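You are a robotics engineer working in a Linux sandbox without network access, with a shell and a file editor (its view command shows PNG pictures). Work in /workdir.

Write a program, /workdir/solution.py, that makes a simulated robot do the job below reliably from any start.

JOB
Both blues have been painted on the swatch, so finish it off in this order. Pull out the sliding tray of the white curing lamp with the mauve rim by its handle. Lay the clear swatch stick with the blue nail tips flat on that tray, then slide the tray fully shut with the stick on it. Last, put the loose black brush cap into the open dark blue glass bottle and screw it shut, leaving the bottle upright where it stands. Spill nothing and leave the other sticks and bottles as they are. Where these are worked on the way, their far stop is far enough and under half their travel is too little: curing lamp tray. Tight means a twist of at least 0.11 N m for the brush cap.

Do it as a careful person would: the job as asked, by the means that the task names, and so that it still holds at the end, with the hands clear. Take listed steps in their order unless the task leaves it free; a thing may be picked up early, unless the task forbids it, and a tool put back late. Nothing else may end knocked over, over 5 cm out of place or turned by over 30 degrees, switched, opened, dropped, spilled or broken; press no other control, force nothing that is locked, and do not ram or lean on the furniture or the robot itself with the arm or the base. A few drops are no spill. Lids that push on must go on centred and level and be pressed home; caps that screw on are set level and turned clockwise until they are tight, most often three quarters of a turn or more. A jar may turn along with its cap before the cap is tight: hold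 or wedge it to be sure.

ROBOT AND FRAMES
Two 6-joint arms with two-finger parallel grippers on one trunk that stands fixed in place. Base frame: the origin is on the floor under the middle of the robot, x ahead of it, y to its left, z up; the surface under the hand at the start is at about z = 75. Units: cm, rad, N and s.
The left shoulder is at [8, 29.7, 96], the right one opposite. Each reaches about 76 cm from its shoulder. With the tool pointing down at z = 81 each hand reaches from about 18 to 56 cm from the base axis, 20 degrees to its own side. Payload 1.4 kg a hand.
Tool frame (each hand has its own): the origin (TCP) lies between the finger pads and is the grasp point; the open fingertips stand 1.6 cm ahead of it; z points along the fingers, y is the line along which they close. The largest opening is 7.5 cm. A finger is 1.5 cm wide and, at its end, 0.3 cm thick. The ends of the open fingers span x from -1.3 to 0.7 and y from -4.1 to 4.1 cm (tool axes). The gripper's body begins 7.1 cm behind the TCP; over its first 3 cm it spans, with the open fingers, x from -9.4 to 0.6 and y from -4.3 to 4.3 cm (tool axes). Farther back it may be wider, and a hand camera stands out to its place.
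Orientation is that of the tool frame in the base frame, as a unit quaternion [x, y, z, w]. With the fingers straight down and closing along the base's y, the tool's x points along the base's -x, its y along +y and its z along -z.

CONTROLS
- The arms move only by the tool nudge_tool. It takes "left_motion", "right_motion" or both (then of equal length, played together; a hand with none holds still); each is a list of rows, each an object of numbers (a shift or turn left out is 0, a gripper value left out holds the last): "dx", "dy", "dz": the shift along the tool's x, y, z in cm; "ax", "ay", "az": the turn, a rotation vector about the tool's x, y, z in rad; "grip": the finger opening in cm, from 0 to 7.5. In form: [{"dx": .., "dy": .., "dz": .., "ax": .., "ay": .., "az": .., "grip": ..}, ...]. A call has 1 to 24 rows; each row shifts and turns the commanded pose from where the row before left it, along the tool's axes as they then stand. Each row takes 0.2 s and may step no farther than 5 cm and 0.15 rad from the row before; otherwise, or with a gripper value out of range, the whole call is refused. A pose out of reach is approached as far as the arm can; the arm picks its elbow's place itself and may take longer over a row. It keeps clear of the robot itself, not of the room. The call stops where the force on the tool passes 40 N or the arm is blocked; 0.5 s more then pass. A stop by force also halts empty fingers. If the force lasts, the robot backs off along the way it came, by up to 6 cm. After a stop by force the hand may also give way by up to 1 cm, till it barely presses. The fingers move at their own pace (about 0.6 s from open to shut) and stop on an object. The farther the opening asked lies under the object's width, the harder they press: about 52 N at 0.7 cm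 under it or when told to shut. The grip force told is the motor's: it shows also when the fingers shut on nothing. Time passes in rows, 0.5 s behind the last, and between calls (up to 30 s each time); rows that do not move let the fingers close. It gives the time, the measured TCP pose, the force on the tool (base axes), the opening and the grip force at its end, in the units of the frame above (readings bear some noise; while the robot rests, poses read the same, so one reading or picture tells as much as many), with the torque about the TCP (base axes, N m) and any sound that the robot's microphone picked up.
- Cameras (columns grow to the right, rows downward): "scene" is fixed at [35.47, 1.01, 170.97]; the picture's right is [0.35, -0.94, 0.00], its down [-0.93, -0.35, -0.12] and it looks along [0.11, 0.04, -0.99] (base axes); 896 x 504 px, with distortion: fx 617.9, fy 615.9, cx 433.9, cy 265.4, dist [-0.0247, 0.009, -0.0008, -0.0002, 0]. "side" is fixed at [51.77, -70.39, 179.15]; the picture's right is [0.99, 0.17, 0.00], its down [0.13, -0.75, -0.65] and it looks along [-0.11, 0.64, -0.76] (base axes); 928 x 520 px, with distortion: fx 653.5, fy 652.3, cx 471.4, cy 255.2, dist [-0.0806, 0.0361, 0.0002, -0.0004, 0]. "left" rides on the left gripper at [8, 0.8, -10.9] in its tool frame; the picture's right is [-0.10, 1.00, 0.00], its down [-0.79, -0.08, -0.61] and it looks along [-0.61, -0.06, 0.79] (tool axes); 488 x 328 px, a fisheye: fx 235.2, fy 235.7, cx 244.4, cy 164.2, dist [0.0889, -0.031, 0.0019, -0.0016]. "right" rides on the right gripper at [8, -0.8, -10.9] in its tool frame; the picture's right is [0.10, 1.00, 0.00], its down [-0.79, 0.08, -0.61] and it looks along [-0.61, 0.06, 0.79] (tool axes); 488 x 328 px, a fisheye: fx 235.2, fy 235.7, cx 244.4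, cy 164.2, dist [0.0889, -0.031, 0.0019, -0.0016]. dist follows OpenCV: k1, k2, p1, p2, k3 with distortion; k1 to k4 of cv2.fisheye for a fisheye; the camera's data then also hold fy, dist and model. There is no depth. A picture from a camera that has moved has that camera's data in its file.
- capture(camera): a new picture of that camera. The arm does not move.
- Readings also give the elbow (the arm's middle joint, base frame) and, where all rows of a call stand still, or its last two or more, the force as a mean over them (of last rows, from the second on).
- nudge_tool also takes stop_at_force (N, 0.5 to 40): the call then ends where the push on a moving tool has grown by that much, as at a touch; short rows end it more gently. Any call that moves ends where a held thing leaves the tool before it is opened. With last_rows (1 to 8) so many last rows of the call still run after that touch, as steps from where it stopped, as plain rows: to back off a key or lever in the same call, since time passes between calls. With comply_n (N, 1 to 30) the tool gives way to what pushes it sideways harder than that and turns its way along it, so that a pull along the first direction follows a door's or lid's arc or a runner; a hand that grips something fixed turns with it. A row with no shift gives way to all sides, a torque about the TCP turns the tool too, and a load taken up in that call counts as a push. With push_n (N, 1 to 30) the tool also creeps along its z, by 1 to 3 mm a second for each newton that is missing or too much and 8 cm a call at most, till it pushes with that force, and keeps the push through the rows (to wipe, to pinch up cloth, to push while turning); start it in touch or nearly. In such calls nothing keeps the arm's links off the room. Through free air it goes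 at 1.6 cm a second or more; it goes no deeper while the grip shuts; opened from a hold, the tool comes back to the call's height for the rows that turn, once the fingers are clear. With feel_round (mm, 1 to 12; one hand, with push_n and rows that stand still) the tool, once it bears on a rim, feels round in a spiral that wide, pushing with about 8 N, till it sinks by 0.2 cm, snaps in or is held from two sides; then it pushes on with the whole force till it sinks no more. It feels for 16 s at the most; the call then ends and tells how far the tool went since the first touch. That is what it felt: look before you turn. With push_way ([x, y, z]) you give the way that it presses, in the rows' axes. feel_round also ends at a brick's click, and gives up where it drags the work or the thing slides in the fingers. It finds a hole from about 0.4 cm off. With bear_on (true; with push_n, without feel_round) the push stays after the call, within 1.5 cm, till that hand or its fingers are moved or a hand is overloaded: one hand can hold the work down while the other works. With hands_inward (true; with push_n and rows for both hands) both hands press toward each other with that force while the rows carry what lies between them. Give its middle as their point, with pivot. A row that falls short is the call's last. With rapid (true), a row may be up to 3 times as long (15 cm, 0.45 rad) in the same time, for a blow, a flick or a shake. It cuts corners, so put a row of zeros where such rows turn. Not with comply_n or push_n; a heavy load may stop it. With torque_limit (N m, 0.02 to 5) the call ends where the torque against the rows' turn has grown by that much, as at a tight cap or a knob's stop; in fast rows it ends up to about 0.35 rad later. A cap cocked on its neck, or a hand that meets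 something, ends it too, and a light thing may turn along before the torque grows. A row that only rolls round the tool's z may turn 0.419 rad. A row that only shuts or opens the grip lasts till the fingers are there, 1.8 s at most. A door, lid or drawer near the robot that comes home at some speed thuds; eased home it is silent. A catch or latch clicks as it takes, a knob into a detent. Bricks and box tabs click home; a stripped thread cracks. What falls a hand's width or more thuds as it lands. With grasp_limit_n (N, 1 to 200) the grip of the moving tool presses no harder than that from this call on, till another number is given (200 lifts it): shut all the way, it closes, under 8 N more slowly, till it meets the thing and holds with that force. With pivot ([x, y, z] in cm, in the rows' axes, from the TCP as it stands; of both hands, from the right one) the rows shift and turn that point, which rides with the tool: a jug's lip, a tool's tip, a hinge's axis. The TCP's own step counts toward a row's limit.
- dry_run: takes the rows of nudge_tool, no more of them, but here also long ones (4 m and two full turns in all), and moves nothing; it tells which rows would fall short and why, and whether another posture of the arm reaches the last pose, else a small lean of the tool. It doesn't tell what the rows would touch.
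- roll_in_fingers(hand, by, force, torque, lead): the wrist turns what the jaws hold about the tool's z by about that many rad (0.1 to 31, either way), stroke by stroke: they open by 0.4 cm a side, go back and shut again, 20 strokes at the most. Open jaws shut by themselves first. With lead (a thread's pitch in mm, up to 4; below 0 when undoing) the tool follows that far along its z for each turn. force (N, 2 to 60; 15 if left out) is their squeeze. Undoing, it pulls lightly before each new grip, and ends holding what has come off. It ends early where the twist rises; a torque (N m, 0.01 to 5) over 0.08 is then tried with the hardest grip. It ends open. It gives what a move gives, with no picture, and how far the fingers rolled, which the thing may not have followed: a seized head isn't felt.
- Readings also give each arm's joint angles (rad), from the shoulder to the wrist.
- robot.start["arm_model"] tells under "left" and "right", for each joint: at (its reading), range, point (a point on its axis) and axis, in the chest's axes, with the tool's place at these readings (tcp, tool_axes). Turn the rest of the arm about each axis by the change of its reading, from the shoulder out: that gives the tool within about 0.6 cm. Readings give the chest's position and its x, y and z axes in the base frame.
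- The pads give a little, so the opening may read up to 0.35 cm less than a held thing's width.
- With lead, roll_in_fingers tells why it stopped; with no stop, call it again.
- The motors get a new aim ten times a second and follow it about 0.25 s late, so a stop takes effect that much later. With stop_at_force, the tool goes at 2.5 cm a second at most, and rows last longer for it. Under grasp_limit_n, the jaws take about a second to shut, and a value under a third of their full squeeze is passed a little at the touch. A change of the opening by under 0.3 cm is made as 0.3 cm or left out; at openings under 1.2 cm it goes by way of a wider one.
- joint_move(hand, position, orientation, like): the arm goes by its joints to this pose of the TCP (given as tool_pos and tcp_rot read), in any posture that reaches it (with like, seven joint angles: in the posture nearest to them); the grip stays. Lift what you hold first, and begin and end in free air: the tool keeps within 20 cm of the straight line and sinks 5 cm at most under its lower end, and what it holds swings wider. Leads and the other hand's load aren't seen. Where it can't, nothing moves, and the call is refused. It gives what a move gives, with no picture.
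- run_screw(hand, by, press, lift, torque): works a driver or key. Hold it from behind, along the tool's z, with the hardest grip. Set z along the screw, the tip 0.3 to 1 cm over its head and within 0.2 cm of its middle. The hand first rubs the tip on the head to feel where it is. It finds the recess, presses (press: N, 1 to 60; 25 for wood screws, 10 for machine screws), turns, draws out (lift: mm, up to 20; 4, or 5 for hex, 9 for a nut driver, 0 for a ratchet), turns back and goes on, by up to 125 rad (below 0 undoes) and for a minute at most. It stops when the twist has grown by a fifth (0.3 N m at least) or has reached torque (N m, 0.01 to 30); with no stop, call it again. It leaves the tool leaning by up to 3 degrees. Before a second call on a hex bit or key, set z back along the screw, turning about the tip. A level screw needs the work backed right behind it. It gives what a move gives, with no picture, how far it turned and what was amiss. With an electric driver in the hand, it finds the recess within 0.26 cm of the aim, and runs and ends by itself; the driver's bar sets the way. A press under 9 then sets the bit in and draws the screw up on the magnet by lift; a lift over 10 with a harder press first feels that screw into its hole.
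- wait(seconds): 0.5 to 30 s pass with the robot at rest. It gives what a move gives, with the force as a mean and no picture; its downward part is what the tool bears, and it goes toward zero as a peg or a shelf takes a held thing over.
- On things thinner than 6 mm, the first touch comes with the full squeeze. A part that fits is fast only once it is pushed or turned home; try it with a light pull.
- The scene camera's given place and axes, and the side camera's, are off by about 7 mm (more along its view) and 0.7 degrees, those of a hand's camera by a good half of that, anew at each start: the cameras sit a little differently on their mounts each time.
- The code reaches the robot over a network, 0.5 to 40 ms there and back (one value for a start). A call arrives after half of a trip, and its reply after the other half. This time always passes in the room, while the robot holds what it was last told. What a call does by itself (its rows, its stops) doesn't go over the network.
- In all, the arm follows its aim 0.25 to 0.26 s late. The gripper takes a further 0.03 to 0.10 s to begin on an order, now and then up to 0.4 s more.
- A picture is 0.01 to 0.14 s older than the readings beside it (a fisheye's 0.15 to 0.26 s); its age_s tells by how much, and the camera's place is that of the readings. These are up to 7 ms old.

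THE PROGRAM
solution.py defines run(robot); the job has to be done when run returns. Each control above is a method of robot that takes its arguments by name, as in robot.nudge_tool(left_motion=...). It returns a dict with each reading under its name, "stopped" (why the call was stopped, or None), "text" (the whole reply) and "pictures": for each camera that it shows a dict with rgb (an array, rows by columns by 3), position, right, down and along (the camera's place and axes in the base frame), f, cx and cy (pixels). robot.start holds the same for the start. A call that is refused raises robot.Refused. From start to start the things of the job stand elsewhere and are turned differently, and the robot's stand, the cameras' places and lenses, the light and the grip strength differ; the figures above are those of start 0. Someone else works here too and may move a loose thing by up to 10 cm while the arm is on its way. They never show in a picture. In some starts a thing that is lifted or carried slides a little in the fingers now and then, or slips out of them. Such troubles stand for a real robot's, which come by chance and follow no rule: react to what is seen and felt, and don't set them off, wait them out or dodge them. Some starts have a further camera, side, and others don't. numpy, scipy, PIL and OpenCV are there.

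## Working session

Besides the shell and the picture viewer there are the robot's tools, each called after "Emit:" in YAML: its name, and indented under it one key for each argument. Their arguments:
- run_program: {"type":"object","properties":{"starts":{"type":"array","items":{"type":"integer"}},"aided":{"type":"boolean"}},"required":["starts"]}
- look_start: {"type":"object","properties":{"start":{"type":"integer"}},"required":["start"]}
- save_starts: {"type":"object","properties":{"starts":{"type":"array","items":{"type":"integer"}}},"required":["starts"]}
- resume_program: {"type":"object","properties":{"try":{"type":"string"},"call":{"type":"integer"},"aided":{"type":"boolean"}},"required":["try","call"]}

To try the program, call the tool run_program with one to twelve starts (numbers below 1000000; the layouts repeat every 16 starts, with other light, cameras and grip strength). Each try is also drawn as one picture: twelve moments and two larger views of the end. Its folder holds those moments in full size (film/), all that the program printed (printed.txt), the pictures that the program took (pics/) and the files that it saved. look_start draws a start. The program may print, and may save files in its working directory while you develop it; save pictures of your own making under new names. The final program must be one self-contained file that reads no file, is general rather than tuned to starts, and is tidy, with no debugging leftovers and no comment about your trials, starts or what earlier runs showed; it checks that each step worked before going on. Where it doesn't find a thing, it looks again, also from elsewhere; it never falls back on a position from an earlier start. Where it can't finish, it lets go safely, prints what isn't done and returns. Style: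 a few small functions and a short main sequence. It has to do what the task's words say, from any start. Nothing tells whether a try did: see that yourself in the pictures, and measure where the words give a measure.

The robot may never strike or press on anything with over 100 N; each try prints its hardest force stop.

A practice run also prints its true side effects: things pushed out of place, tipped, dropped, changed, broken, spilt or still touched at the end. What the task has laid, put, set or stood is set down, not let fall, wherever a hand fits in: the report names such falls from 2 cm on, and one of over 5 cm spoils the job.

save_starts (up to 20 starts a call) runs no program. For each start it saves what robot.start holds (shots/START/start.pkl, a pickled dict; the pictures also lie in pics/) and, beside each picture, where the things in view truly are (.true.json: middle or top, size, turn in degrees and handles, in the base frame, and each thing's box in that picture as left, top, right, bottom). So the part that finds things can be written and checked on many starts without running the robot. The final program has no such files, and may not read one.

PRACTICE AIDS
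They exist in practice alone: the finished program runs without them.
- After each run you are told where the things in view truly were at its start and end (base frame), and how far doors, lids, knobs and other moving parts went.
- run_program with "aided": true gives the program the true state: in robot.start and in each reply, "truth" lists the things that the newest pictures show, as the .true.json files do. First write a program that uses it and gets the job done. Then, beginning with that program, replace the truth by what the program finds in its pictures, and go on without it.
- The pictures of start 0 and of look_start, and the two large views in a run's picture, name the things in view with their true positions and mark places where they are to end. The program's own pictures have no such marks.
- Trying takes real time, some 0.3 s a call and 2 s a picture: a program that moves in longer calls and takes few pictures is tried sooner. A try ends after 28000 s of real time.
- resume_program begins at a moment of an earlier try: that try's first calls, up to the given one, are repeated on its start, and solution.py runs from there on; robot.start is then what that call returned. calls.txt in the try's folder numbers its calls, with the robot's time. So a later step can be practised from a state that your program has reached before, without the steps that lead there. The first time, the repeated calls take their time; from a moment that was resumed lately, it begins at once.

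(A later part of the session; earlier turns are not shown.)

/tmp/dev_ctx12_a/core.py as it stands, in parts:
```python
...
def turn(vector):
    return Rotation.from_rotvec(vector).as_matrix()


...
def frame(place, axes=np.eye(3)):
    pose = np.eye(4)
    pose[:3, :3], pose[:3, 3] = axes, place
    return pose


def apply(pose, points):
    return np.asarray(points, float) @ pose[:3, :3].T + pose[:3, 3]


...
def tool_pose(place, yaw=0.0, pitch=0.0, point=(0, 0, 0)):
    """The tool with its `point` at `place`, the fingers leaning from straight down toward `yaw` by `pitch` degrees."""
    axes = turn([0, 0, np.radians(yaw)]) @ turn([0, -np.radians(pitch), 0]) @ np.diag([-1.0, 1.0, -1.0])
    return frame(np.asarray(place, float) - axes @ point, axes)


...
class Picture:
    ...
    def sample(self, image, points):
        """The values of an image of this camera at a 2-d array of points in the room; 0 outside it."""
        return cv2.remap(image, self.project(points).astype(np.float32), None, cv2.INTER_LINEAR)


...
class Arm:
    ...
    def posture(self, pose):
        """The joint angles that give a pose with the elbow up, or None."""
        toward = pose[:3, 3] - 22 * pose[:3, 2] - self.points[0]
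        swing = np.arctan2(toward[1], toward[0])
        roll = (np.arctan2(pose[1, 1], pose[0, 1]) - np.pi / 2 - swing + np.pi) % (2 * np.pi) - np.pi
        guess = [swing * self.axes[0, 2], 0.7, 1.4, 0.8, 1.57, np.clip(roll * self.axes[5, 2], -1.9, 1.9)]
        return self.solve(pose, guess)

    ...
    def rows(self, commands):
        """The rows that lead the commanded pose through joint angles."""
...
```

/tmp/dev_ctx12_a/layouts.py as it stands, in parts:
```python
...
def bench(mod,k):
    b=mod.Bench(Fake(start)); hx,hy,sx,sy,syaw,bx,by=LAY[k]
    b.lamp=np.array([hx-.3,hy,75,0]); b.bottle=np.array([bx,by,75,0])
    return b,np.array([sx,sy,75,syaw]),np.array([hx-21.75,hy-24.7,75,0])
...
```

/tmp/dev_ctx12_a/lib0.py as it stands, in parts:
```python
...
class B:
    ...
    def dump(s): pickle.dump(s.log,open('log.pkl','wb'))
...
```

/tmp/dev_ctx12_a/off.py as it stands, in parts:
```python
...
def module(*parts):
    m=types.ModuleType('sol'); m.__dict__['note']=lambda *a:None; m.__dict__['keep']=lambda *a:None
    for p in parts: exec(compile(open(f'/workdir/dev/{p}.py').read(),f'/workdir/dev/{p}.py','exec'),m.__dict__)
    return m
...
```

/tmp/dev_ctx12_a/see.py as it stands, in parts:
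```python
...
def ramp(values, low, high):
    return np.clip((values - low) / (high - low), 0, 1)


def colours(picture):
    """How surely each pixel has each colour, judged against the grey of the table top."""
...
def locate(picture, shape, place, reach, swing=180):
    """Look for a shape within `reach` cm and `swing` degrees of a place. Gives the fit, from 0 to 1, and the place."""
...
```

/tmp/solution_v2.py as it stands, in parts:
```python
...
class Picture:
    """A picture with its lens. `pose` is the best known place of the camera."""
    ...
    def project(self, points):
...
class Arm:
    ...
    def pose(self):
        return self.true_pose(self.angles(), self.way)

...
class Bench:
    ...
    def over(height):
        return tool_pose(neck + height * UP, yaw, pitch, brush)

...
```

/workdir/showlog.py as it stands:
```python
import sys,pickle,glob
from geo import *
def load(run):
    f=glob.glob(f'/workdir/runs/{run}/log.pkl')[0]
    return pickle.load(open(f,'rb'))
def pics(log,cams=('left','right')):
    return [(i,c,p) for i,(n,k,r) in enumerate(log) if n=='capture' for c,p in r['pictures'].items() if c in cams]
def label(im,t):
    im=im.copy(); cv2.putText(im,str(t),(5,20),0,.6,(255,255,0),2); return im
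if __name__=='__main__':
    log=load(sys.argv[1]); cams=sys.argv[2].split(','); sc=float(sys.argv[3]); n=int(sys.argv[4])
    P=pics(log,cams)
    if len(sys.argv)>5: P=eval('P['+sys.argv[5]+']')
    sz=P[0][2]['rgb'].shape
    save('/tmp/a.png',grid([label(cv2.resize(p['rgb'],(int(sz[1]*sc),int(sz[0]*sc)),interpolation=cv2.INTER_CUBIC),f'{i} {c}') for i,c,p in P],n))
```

Emit:
resume_program:
  try: "050_start316"
  call: 193
  aided: true

```text
start 316: the program ran to its end; ended at 275 s after 2 calls; force stops 0; side effects: swatch blue doesn't lie flat; picture: runs/052_start316/film.png
truly, at the start (base frame, cm): curing lamp tray middle [70.7, 9.5, 76.2], slid to 0.0 (shut 0.0, open 12.5); blue swatch stick middle [46.4, 11.6, 75.2], turned 104.0 degrees; curing lamp bed top [72.0, 9.5, 76.2], turned -90.0 degrees; blue polish bottle middle [35.9, -4.1, 77.6], turned -83.0 degrees; brush cap middle [41.7, -15.2, 75.9], turned -90.0 degrees; yellow swatch stick middle [59.5, -7.4, 75.3], turned 179.0 degrees; practice tip stick middle [51.3, 35.3, 75.2], turned -90.0 degrees; brush cap middle [57.8, -27.4, 76.0], turned -47.0 degrees; practice tip stick middle [54.4, 35.2, 75.2], turned -92.0 degrees; thirty second button middle [67.5, 13.1, 84.3], slid to -0.0 (shut 0.0, open 0.2); green swatch stick middle [58.1, -31.3, 75.3], turned -177.0 degrees; sixty second button middle [67.5, 9.5, 84.3], slid to -0.0 (shut 0.0, open 0.2); practice tip stick middle [57.5, 34.0, 75.2], turned -89.0 degrees; ninety-nine second button middle [67.5, 5.9, 84.3], slid to -0.0 (shut 0.0, open 0.2); blue gel bottle middle [65.4, -28.9, 77.7], turned -4.0 degrees; dryer fan middle [67.6, 32.5, 83.2], turned to -0.0 degrees (shut 0.0, open 360.0)
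truly, at the end (base frame, cm): curing lamp tray middle [58.3, 9.7, 76.2], slid to 11.87 (shut 0.0, open 12.5); blue swatch stick middle [48.2, 15.9, 76.4], turned 114.0 degrees; curing lamp bed top [59.6, 9.7, 76.2], turned -90.0 degrees; blue polish bottle middle [35.9, -4.1, 77.6], turned -83.0 degrees; thirty second button middle [67.0, 13.2, 84.3], slid to -0.0 (shut 0.0, open 0.2); sixty second button middle [67.0, 9.6, 84.3], slid to -0.0 (shut 0.0, open 0.2); ninety-nine second button middle [67.0, 6.0, 84.3], slid to -0.0 (shut 0.0, open 0.2); yellow swatch stick middle [59.5, -7.4, 75.3], turned 179.0 degrees; practice tip stick middle [57.5, 34.0, 75.2], turned -89.0 degrees; gel curing lamp middle [72.5, 9.6, 79.6], turned -90.0 degrees; practice tip stick middle [51.3, 35.3, 75.2], turned -90.0 degrees; practice tip stick middle [54.4, 35.2, 75.2], turned -92.0 degrees; dryer switch middle [72.4, 26.7, 76.8], turned to -12.0 degrees (shut -12.0, open 12.0); dryer fan middle [67.6, 32.5, 83.2], turned to -0.0 degrees (shut 0.0, open 360.0); nail dryer middle [68.0, 32.5, 79.9], turned -90.0 degrees; brush cap middle [41.7, -15.2, 75.9], turned -90.0 degrees
truly, parts that move: curing lamp tray slides from 0 (shut) to 125 (open) mm: 0 at the start, 0 to 118.7 on the way, 118.7 at the end; thirty second button slides from 0 (shut) to 2 (open) mm: -0 at the start, -0 to -0 on the way, -0 at the end; sixty second button slides from 0 (shut) to 2 (open) mm: -0 at the start, -0 to -0 on the way, -0 at the end; ninety-nine second button slides from 0 (shut) to 2 (open) mm: -0 at the start, -0 to -0 on the way, -0 at the end; dryer fan turns from 0 (shut) to 360 (open) degrees: -0 at the start, -0 to -0 on the way, -0 at the end; dryer switch turns from -12 (shut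) to 12 (open) degrees: -12 at the start, -12 to -12 on the way, -12 at the end
{'stopped': 'stopped in row 13 (left hand): the held thing left the tool; the commanded pose is now the measured one', 'time': 274.9, 'left_tool_pos': [50.94, 12.17, 80.7], 'left_tcp_rot': [0.515, 0.793, -0.169, 0.279], 'left_force': [0.9, 0.6, 0.1], 'left_wrist_torque': [0.01, -0.03, 0.0], 'left_opening': 0.77, 'left_grasp_force': 0.1, 'left_joint angles': [0.274, 0.684, 0.0, 1.688, 0.29, 1.091, -0.757], 'left_elbow': [24.0, 24.91, 116.52]}
[('curing lamp tray', [58.3, 9.7, 76.2], None, None, None), ('blue swatch stick', [48.2, 15.9, 76.4], 114.0, 11, [75.0, 77.7])]
[('curing lamp tray', [58.3, 9.7, 76.2], None, None, None), ('blue swatch stick', [48.2, 15.9, 76.4], 114.0, 11, [75.0, 77.7])]
```

```bash
cd /workdir && cat > solution.py <<'E'
import numpy as np
from scipy.spatial.transform import Rotation as R
def run(robot):
    r = robot.start
    step = R.from_quat(r["left_tcp_rot"]).inv().apply(np.array([12.48, -8.52, 0.15]) / 13)
    for k in range(8):
        r = robot.nudge_tool(left_motion=[dict(zip(("dx", "dy", "dz"), step.tolist()))] * 2)
        print(k, r["left_tool_pos"], r["left_opening"], r["left_grasp_force"], r["stopped"],
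              [(t["centre"], t["tilt"], t["foot_top_z"]) for t in r.get("truth", []) if t["name"] == "blue swatch stick"])
        if r["stopped"]: break
E
```

```text
(no output)
```

Emit:
resume_program:
  try: "050_start316"
  call: 192
  aided: true

```text
start 316: the program ran to its end; ended at 277 s after 5 calls; force stops 0; side effects: none; picture: runs/053_start316/film.png
truly, at the start (base frame, cm): curing lamp tray middle [70.7, 9.5, 76.2], slid to 0.0 (shut 0.0, open 12.5); blue swatch stick middle [46.4, 11.6, 75.2], turned 104.0 degrees; curing lamp bed top [72.0, 9.5, 76.2], turned -90.0 degrees; blue polish bottle middle [35.9, -4.1, 77.6], turned -83.0 degrees; brush cap middle [41.7, -15.2, 75.9], turned -90.0 degrees; yellow swatch stick middle [59.5, -7.4, 75.3], turned 179.0 degrees; practice tip stick middle [51.3, 35.3, 75.2], turned -90.0 degrees; brush cap middle [57.8, -27.4, 76.0], turned -47.0 degrees; practice tip stick middle [54.4, 35.2, 75.2], turned -92.0 degrees; thirty second button middle [67.5, 13.1, 84.3], slid to -0.0 (shut 0.0, open 0.2); green swatch stick middle [58.1, -31.3, 75.3], turned -177.0 degrees; sixty second button middle [67.5, 9.5, 84.3], slid to -0.0 (shut 0.0, open 0.2); practice tip stick middle [57.5, 34.0, 75.2], turned -89.0 degrees; ninety-nine second button middle [67.5, 5.9, 84.3], slid to -0.0 (shut 0.0, open 0.2); blue gel bottle middle [65.4, -28.9, 77.7], turned -4.0 degrees; dryer fan middle [67.6, 32.5, 83.2], turned to -0.0 degrees (shut 0.0, open 360.0)
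truly, at the end (base frame, cm): curing lamp tray middle [58.3, 9.7, 76.2], slid to 11.87 (shut 0.0, open 12.5); blue swatch stick middle [47.5, 16.5, 75.2], turned 103.0 degrees; curing lamp bed top [59.6, 9.7, 76.2], turned -90.0 degrees; blue polish bottle middle [35.9, -4.1, 77.6], turned -83.0 degrees; thirty second button middle [67.0, 13.2, 84.3], slid to -0.0 (shut 0.0, open 0.2); sixty second button middle [67.0, 9.6, 84.3], slid to -0.0 (shut 0.0, open 0.2); ninety-nine second button middle [67.0, 6.0, 84.3], slid to -0.0 (shut 0.0, open 0.2); practice tip stick middle [51.3, 35.3, 75.2], turned -90.0 degrees; practice tip stick middle [54.4, 35.2, 75.2], turned -92.0 degrees; practice tip stick middle [57.5, 34.0, 75.2], turned -89.0 degrees; yellow swatch stick middle [59.5, -7.4, 75.3], turned 179.0 degrees; gel curing lamp middle [72.5, 9.6, 79.6], turned -90.0 degrees; dryer fan middle [67.6, 32.5, 83.2], turned to -0.0 degrees (shut 0.0, open 360.0); dryer switch middle [72.4, 26.7, 76.8], turned to -12.0 degrees (shut -12.0, open 12.0); nail dryer middle [68.0, 32.5, 79.9], turned -90.0 degrees; brush cap middle [41.7, -15.2, 75.9], turned -90.0 degrees
truly, parts that move: curing lamp tray slides from 0 (shut) to 125 (open) mm: 0 at the start, 0 to 118.7 on the way, 118.7 at the end; thirty second button slides from 0 (shut) to 2 (open) mm: -0 at the start, -0 to -0 on the way, -0 at the end; sixty second button slides from 0 (shut) to 2 (open) mm: -0 at the start, -0 to -0 on the way, -0 at the end; ninety-nine second button slides from 0 (shut) to 2 (open) mm: -0 at the start, -0 to -0 on the way, -0 at the end; dryer fan turns from 0 (shut) to 360 (open) degrees: -0 at the start, -0 to -0 on the way, -0 at the end; dryer switch turns from -12 (shut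) to 12 (open) degrees: -12 at the start, -12 to -12 on the way, -12 at the end
0 [40.72, 19.42, 81.31] 1.15 18.0 None [([39.9, 22.2, 79.4], 3, [79.1, 79.7])]
1 [42.69, 18.18, 81.45] 1.15 16.7 None [([41.9, 21.0, 79.5], 3, [79.2, 79.8])]
2 [44.53, 16.75, 81.43] 1.15 17.1 None [([43.8, 19.6, 79.5], 3, [79.2, 79.8])]
3 [46.46, 15.5, 81.45] 1.15 17.6 None [([45.7, 18.3, 79.5], 3, [79.2, 79.8])]
4 [48.46, 14.18, 81.61] 0.8 0.1 stopped in row 2 (left hand): the held thing left the tool; the commanded pose is now the measured one [([47.5, 16.5, 75.2], 0, [75.0, 75.4])]
```

```bash
cd /workdir && cp /tmp/solution_v2.py solution.py && md5sum solution.py
```

```text
ec0df21e58e8fb9dad798e4c7eeea59b  solution.py
```

```bash
cd /workdir
cp -r dev /tmp/dev_v2; cp /tmp/solution_v2.py dev/solution_v2.py.txt
cat > dev/facedata.py <<'E'
import sys,glob,pickle; sys.path.insert(0,'/workdir')
from dev.off import *
from showlog import load
mod=module('core','calib','see','bench')
runs=sorted(r.split('/')[-1] for p in sys.argv[2:] for r in glob.glob(f'/workdir/runs/{p}*'))
out=[]
for run in runs:
    try: log=load(run)
    except Exception as e: print(run,e); continue
    last=None; n=0
    for i,(nm,k,r) in enumerate(log):
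        if nm!='capture': continue
        T=[t for t in r.get('truth',[]) if t['name']=='blue swatch stick']
        if not T: continue
        t=T[0]; cam=k['camera']; key=(cam,tuple(t['centre']),tuple(np.round(r['pictures'][cam]['position'])))
        if key==last or (cam!='scene' and i<50): continue
        last=key
        p=mod.Picture(r['pictures'][cam])
        if 'pose' in r.get('kept',{}): p.pose=r['kept']['pose']
        uv=p.project(np.array(t['centre'])); h,w=p.rgb.shape[:2]
        if not(5<uv[0]<w-5 and 5<uv[1]<h-5) or t['centre'][0]>61.5: continue
        if cam!='scene' and np.linalg.norm(p.pose[:3,3]-t['centre'])>36: continue
        out.append((run,i,cam,t,r['pictures'][cam],p.pose)); n+=1
    print(run,n,end='; ',flush=True)
pickle.dump(out,open(sys.argv[1],'wb')); print(len(out))
E
python3 dev/facedata.py /tmp/face_a.pkl 036 037 041 042 045 048 049
```

```text
036_start100 12; 036_start102 10; 036_start103 7; 036_start104 12; 036_start105 9; 036_start107 12; 036_start109 10; 036_start37 13; 037_start102 9; 037_start104 12; 037_start106 14; 037_start109 9; 037_start111 12; 037_start112 9; 037_start113 7; 037_start114 15; 041_start200 41; 041_start201 9; 041_start202 10; 041_start203 8; 041_start204 9; 041_start205 12; 041_start206 8; 041_start207 11; 042_start200 11; 042_start208 8; 042_start209 7; 042_start210 8; 042_start211 7; 042_start212 8; 042_start213 7; 042_start214 23; 042_start215 7; 045_start214 8; 045_start220 8; 045_start221 8; 045_start222 8; 045_start223 9; 045_start224 8; 045_start226 8; 045_start228 6; 045_start233 8; 048_start303 8; 048_start305 10; 049_start226 32; 049_start233 67; 049_start303 56; 049_start305 62; 672
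```

```bash
cd /workdir && cat > dev/face.py <<'E'
import sys,pickle,json,glob; sys.path.insert(0,'/workdir')
from dev.off import *
import cv2
mod=module('core','calib','see','bench')
def logs(p):
    table = np.dstack([*np.meshgrid(np.arange(24, 56, 0.5), np.arange(-25, 35, 0.5)), np.full((120, 64), 75.)])
    seen = p.sample(p.rgb, table)[p.sample(p.clear, table) > 0.99]
    grey = np.median(seen if len(seen) > 50 else p.rgb.reshape(-1, 3), axis=0)
    return np.log((cv2.GaussianBlur(np.float32(p.rgb), (0, 0), 0.6) + 6) / np.float32(grey + 6))
D=[d for f in sys.argv[1:] for d in pickle.load(open(f,'rb'))]; rows=[]
for run,i,cam,t,data,pose in D:
    if 20<t['tilt']<160: continue
    p=mod.Picture(data); p.pose=pose; L=logs(p)
    pl=np.r_[t['centre'][:2],t['centre'][2]-.2,t['yaw']]
    g=np.dstack([*np.meshgrid(np.arange(-3,3,.1)+pl[0],np.arange(-3,3,.1)+pl[1]),np.full((60,60),pl[2]+.3)])
    v=p.sample(L,g); br=v[...,2]-v[...,0]; gr=(v[...,1]-v[...,0])/np.maximum(br,.1)
    navy=np.sort((br*(gr<.45)).ravel())[-60]; cyan=np.sort((br*(gr>.45)).ravel())[-60]
    rows.append((cam,t['tilt']>90,t['centre'][2]>76,navy,cyan,run,i))
for cam in('scene','left'):
  for down in(False,True):
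    for bed in (False,True):
      R=[r for r in rows if r[:3]==(cam,down,bed) and r[3]>.12]
      if R: print(cam,'down' if down else 'up','bed' if bed else 'table',len(R),'navy',np.percentile([r[3] for r in R],[0,2,10,50,100]),'cyan',np.percentile([r[4] for r in R],[0,2,10,50,100]),[r[5:] for r in sorted(R,key=lambda r:r[3])[:3]])
E
python3 dev/face.py /tmp/face_a.pkl
```

```text
scene up table 275 navy [0.14 0.78 0.83 0.98 1.36] cyan [0.   0.5  0.51 1.16 1.5 ] [('037_start104', 169), ('036_start104', 163), ('041_start203', 5)]
scene up bed 24 navy [0.8  0.86 0.92 1.04 1.29] cyan [1.04 1.06 1.08 1.23 1.43] [('037_start106', 226), ('049_start305', 730), ('049_start305', 721)]
scene down table 12 navy [0.26 0.26 0.26 0.32 0.33] cyan [0.43 0.43 0.43 0.45 0.46] [('042_start214', 380), ('042_start214', 258), ('042_start214', 429)]
scene down bed 4 navy [0.45 0.45 0.45 0.46 0.46] cyan [0.74 0.74 0.74 0.75 0.75] [('049_start226', 509), ('049_start226', 459), ('049_start226', 468)]
left up table 135 navy [0.13 0.88 1.15 1.41 1.61] cyan [0.   0.97 1.24 1.52 1.78] [('041_start200', 268), ('037_start104', 194), ('045_start233', 146)]
left up bed 151 navy [0.17 0.26 0.93 1.2  1.5 ] cyan [0.   0.   0.97 1.34 1.75] [('037_start106', 221), ('048_start305', 214), ('042_start200', 228)]
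left down table 26 navy [0.25 0.25 0.26 0.29 0.39] cyan [0.4  0.4  0.41 0.51 0.61] [('049_start303', 450), ('049_start303', 644), ('042_start214', 299)]
left down bed 3 navy [0.36 0.36 0.38 0.44 0.47] cyan [0.66 0.66 0.67 0.68 0.73] [('049_start226', 483), ('049_start226', 463), ('049_start226', 517)]
```

```bash
cd /workdir && cat > dev/hand.py <<'E'
import sys; sys.path.insert(0,'/workdir')
from dev.layouts import *
from itertools import product
m=module('core','calib','see','bench','job1'); b,_,_=bench(m,2)
print(np.degrees(b.left.low),np.degrees(b.left.high))
def offer(P,side,along,back,pitch,yaw=0): return m.frame(P,m.turn([0,0,np.radians(yaw)])@m.turn([-side*np.pi/2,0,0]))@m.tool_pose([along,0,back],0,pitch,m.TIP)
res=[]
for x,z,pitch in product((32,36,40,44,48),(87,92),(0,10,20,35,45)):
    o=[]
    for arm,side,along in((b.left,1,0),(b.right,-1,3.8)):
        q=arm.posture(offer([x,0,z],side,along,0,pitch))
        o.append('None' if q is None else '%s m%.0f'%(np.degrees(q).round(),np.degrees(min((q-arm.low).min(),(arm.high-q).min()))))
    print(x,z,pitch,*o)
E
python3 dev/hand.py
```

```text
[-144.56  -84.56   23.2   -84.56    5.44 -114.56] [169.56 114.56 171.56  84.56 174.56 114.56]
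32 87 0 None None
32 87 10 None None
32 87 20 None None
32 87 35 None None
32 87 45 None None
32 92 0 None [ 19.  43. 129. -83.  19.  90.] m2
32 92 10 None None
32 92 20 None None
32 92 35 None None
32 92 45 None None
36 87 0 None [ 17.  56. 116. -84.  17.  90.] m1
36 87 10 None None
36 87 20 None None
36 87 35 None None
36 87 45 None None
36 92 0 [ 19.  43. 129. -83.  19.  90.] m2 [ 17.  46. 119. -76.  17.  90.] m8
36 92 10 None [ 18.  43. 128. -82.  28.  90.] m3
36 92 20 None None
36 92 35 None None
36 92 45 None None
40 87 0 [ 17.  57. 116. -83.  17.  90.] m1 [ 15.  60. 105. -76.  15.  90.] m9
40 87 10 None [ 16.  57. 115. -82.  26.  90.] m2
40 87 20 None None
40 87 35 None None
40 87 45 None None
40 92 0 [ 17.  46. 119. -76.  17.  90.] m9 [ 15.  51. 108. -70.  15.  90.] m10
40 92 10 [ 17.  43. 128. -82.  27.  90.] m3 [ 16.  47. 118. -75.  26.  90.] m9
40 92 20 None [ 17.  44. 126. -81.  37.  90.] m4
40 92 35 None None
40 92 45 None None
44 87 0 [ 15.  60. 105. -76.  15.  90.] m9 [ 14.  64.  93. -68.  14.  90.] m9
44 87 10 [ 16.  57. 114. -82.  26.  90.] m2 [ 15.  60. 104. -75.  25.  90.] m10
44 87 20 None [ 16.  57. 113. -81.  36.  90.] m3
44 87 35 None None
44 87 45 None None
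44 92 0 [ 15.  51. 108. -69.  15.  90.] m10 [ 14.  56.  96. -63.  14.  90.] m9
44 92 10 [ 16.  47. 117. -75.  26.  90.] m10 [ 15.  51. 106. -69.  25.  90.] m16
44 92 20 [ 17.  44. 126. -80.  37.  90.] m4 [ 16.  48. 116. -74.  36.  90.] m10
44 92 35 None [ 19.  43. 127. -82.  54.  90.] m3
44 92 45 None None
48 87 0 [ 14.  65.  93. -68.  14.  90.] m9 [ 13.  70.  79. -60.  13.  90.] m8
48 87 10 [ 14.  61. 103. -75.  24.  90.] m10 [ 13.  65.  91. -67.  23.  90.] m18
48 87 20 [ 16.  58. 112. -81.  36.  90.] m4 [ 14.  61. 101. -74.  34.  90.] m11
48 87 35 None [ 17.  57. 114. -82.  52.  90.] m2
48 87 45 None None
48 92 0 [ 14.  56.  95. -62.  14.  90.] m9 [ 13.  62.  82. -55.  13.  90.] m8
48 92 10 [ 14.  51. 106. -68.  24.  90.] m16 [ 13.  57.  94. -61.  23.  90.] m18
48 92 20 [ 16.  48. 115. -74.  36.  90.] m11 [ 14.  52. 104. -67.  34.  90.] m17
48 92 35 [ 19.  43. 127. -81.  54.  90.] m3 [ 17.  47. 117. -75.  52.  90.] m9
48 92 45 None [ 21.  45. 123. -79.  66.  90.] m5
```

```bash
cd /workdir && cat > dev/face2.py <<'E'
import sys,pickle,json,glob; sys.path.insert(0,'/workdir')
from dev.off import *
import cv2
from itertools import product
mod=module('core','calib','see','bench'); ramp=mod.ramp
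def logs(p):
    table = np.dstack([*np.meshgrid(np.arange(24, 56, 0.5), np.arange(-25, 35, 0.5)), np.full((120, 64), 75.)])
    seen = p.sample(p.rgb, table)[p.sample(p.clear, table) > 0.99]
    grey = np.median(seen if len(seen) > 50 else p.rgb.reshape(-1, 3), axis=0)
    return np.moveaxis(np.log((cv2.GaussianBlur(np.float32(p.rgb), (0, 0), 0.6) + 6) / np.float32(grey + 6)),-1,0)
def variants(p):
    red,green,blue=logs(p); br=blue-red; C=mod.colours(p)
    greenish=ramp((green - red) / np.maximum(br, 0.1), 0.35, 0.55)
    top=cv2.morphologyEx(br,cv2.MORPH_TOPHAT,np.ones((25,25)))
    bg=cv2.medianBlur(np.uint8(np.clip(br*100+100,0,255)),41)/np.float32(100)-1+0.005
    t=br-bg; mx=cv2.dilate(t,np.ones((5,5)))
    V={'A':ramp(t,.08,.22),'B':ramp(t/np.maximum(mx,.25),.3,.65),'C':ramp(br/np.maximum(cv2.dilate(br,np.ones((5,5))),.3),.4,.7),'D':ramp(br,.5,.75)}
    for k,v in V.items(): C['navy'+k]=np.float32(v*(1-greenish)); C['cyan'+k]=np.float32(v*greenish)
    return C
D=[d for f in sys.argv[2:] for d in pickle.load(open(f,'rb'))]; rows=[]
part=int(sys.argv[1])
for n,(run,i,cam,t,data,pose) in enumerate(D):
    if n%2!=part or 20<t['tilt']<160: continue
    p=mod.Picture(data); p.pose=pose; p.colours=variants(p)
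    pl=np.r_[t['centre'][:2],t['centre'][2]-.2,0]; R={}
    for k in ('','A','B','C','D'):
        shape=[(c+k,v) for c,v in mod.STICK_SHAPE]
        s,q=mod.locate(p,shape,pl,8); R[k]=(s,q-np.r_[pl[:3],t['yaw']])
        if k in('A','B','C') and cam=='scene' and n%6<2:
            fits=[mod.locate(p,shape,[x,y,75,0],17) for x,y in product((33,60),(0,32,-32))]
            R['f'+k]=max([f[0] for f in fits if np.hypot(*(f[1]-pl)[:2])>5],default=0)
    rows.append((cam,t['tilt']>90,t['centre'][2]>76,R,run,i))
pickle.dump(rows,open(f'/tmp/face_rows{part}.pkl','wb'))
E
cat > dev/face3.py <<'E'
import pickle,numpy as np
np.set_printoptions(precision=2,suppress=True,linewidth=170)
rows=pickle.load(open('/tmp/face_rows0.pkl','rb'))+pickle.load(open('/tmp/face_rows1.pkl','rb'))
for cam in('scene','left'):
  for down in(False,True):
    for bed in (False,True):
      R=[r[3] for r in rows if r[:3]==(cam,down,bed) and (down or r[3][''][0]>.6)]
      if not R: continue
      print(cam,'down' if down else 'up','bed' if bed else 'table',len(R))
      for k in [k for k in R[0] if not k.startswith('f')]:
        d=np.array([r[k][1]-(0 if down else r[''][1]) for r in R]); d[:,3]=(d[:,3]+180)%360-180
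        print('   %1s'%k,np.percentile([r[k][0] for r in R],[0,3,20,50,100]),'dxy',np.percentile(np.hypot(d[:,0],d[:,1]),[50,97,100]),'dyaw',np.percentile(abs(d[:,3]),[50,97,100]),'false %.2f'%max([r.get('f'+k,0) for r in R]))
E
time (python3 dev/face2.py 0 /tmp/face_a.pkl & python3 dev/face2.py 1 /tmp/face_a.pkl; wait); python3 dev/face3.py
```

```text
scene up table 272
     [0.75 0.84 0.86 0.87 0.89] dxy [0. 0. 0.] dyaw [0. 0. 0.] false 0.00
   A [0.74 0.77 0.79 0.8  0.85] dxy [0.04 0.06 0.13] dyaw [0.5 2.  3. ] false 0.51
   B [0.74 0.79 0.83 0.85 0.86] dxy [0.04 0.06 0.06] dyaw [0.25 1.   1.5 ] false 0.41
   C [0.69 0.73 0.78 0.81 0.84] dxy [0.04 0.09 0.09] dyaw [0.5 1.  1.5] false 0.22
   D [0.61 0.73 0.8  0.83 0.88] dxy [0.04 0.06 0.09] dyaw [0.25 1.   1.5 ] false 0.00
scene up bed 24
     [0.8  0.8  0.85 0.87 0.89] dxy [0. 0. 0.] dyaw [0. 0. 0.] false 0.00
   A [0.77 0.78 0.81 0.87 0.9 ] dxy [0.04 0.06 0.06] dyaw [0.5 1.5 1.5] false 0.25
   B [0.74 0.74 0.81 0.82 0.87] dxy [0.   0.06 0.06] dyaw [0.   1.15 1.5 ] false 0.18
   C [0.7  0.7  0.78 0.8  0.86] dxy [0.   0.06 0.06] dyaw [0.  1.5 1.5] false 0.17
   D [0.76 0.76 0.8  0.82 0.87] dxy [0.   0.04 0.05] dyaw [0.   1.15 1.5 ] false 0.00
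scene down table 12
     [0.21 0.21 0.22 0.44 0.45] dxy [0.69 0.79 0.79] dyaw [0.25 1.   1.  ] false 0.00
   A [0.82 0.82 0.83 0.85 0.86] dxy [0.69 0.77 0.77] dyaw [1.  2.5 2.5] false 0.19
   B [0.82 0.82 0.83 0.84 0.85] dxy [0.7  0.76 0.76] dyaw [0.  1.5 1.5] false 0.17
   C [0.81 0.81 0.81 0.82 0.83] dxy [0.7  0.76 0.76] dyaw [0. 1. 1.] false 0.13
   D [0. 0. 0. 0. 0.] dxy [ 2.93  8.55 11.31] dyaw [151. 171. 171.] false 0.00
scene down bed 4
     [0.64 0.65 0.66 0.67 0.67] dxy [0.29 0.29 0.29] dyaw [1.   1.91 2.  ] false 0.00
   A [0.82 0.82 0.82 0.82 0.82] dxy [0.29 0.29 0.29] dyaw [1.   1.46 1.5 ] false 0.22
   B [0.78 0.78 0.78 0.78 0.78] dxy [0.33 0.33 0.33] dyaw [1.   1.91 2.  ] false 0.17
   C [0.76 0.76 0.77 0.77 0.77] dxy [0.29 0.33 0.33] dyaw [1.   1.91 2.  ] false 0.16
   D [0.13 0.13 0.13 0.14 0.15] dxy [0.25 0.25 0.25] dyaw [3. 3. 3.] false 0.00
left up table 133
     [0.61 0.84 0.86 0.87 0.89] dxy [0. 0. 0.] dyaw [0. 0. 0.] false 0.00
   A [0.64 0.8  0.82 0.84 0.87] dxy [0.04 0.06 0.06] dyaw [0.5 1.5 2. ] false 0.00
   B [0.52 0.75 0.78 0.82 0.86] dxy [0.04 0.06 0.09] dyaw [0.5 1.  1.5] false 0.00
   C [0.48 0.71 0.75 0.78 0.84] dxy [0.04 0.06 0.09] dyaw [0.5  1.02 1.5 ] false 0.00
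   D [0.55 0.77 0.81 0.85 0.88] dxy [0.   0.06 0.09] dyaw [0.  1.  1.5] false 0.00
left up bed 135
     [0.6  0.68 0.81 0.84 0.9 ] dxy [0. 0. 0.] dyaw [0. 0. 0.] false 0.00
   A [0.64 0.69 0.86 0.87 0.9 ] dxy [0.04 0.06 4.05] dyaw [  0.5   1.5 179.5] false 0.00
   B [0.54 0.61 0.68 0.76 0.88] dxy [0.04 0.06 0.1 ] dyaw [0.5 2.  2.5] false 0.00
   C [0.52 0.56 0.64 0.73 0.86] dxy [0.04 0.09 0.18] dyaw [0.5 2.5 3.5] false 0.00
   D [0.56 0.61 0.7  0.78 0.88] dxy [0.04 0.08 0.09] dyaw [0.5  2.49 2.5 ] false 0.00
left down table 30
     [0.02 0.02 0.22 0.25 0.52] dxy [0.25 4.85 5.85] dyaw [  1. 179. 179.] false 0.00
   A [0.09 0.09 0.71 0.75 0.86] dxy [0.17 5.85 5.85] dyaw [  1.5 180.  180. ] false 0.00
   B [0.07 0.07 0.67 0.73 0.84] dxy [0.14 5.85 5.85] dyaw [  1.  179.5 179.5] false 0.00
   C [0.06 0.06 0.61 0.66 0.82] dxy [0.17 5.85 5.85] dyaw [  1.  179.5 179.5] false 0.00
   D [0.   0.   0.   0.   0.03] dxy [ 4.12 11.31 11.31] dyaw [111. 179. 179.] false 0.00
left down bed 3
     [0.58 0.58 0.59 0.62 0.68] dxy [0.55 0.66 0.67] dyaw [ 8.5  10.38 10.5 ] false 0.00
   A [0.81 0.81 0.82 0.83 0.85] dxy [0.54 0.63 0.64] dyaw [ 6.5 11.2 11.5] false 0.00
   B [0.78 0.79 0.8  0.83 0.84] dxy [0.51 0.62 0.63] dyaw [ 6.5  10.26 10.5 ] false 0.00
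   C [0.78 0.78 0.8  0.82 0.84] dxy [0.48 0.58 0.59] dyaw [ 6.5  10.26 10.5 ] false 0.00
   D [0.05 0.05 0.06 0.08 0.09] dxy [0.5  3.61 3.81] dyaw [  8.   166.86 177.  ] false 0.00
real	6m19.640s
user	12m28.295s
sys	0m2.415s
```

```bash
cd /workdir; md5sum solution.py /tmp/solution_v2.py; ls runs | tail -20; wc -l dev/core.py dev/calib.py dev/see.py dev/bench.py dev/job1.py dev/job2.py dev/main.py; ls runs/050_310* runs/050_320* 2>/dev/null | head -40
```

```text
ec0df21e58e8fb9dad798e4c7eeea59b  solution.py
ec0df21e58e8fb9dad798e4c7eeea59b  /tmp/solution_v2.py
048_start305
049_start226
049_start233
049_start303
049_start305
050_start310
050_start311
050_start312
050_start313
050_start314
050_start315
050_start316
050_start317
050_start318
050_start319
050_start320
050_start321
051_start316
052_start316
053_start316
  416 dev/core.py
  110 dev/calib.py
  138 dev/see.py
  114 dev/bench.py
  281 dev/job1.py
  216 dev/job2.py
   27 dev/main.py
 1302 total
```

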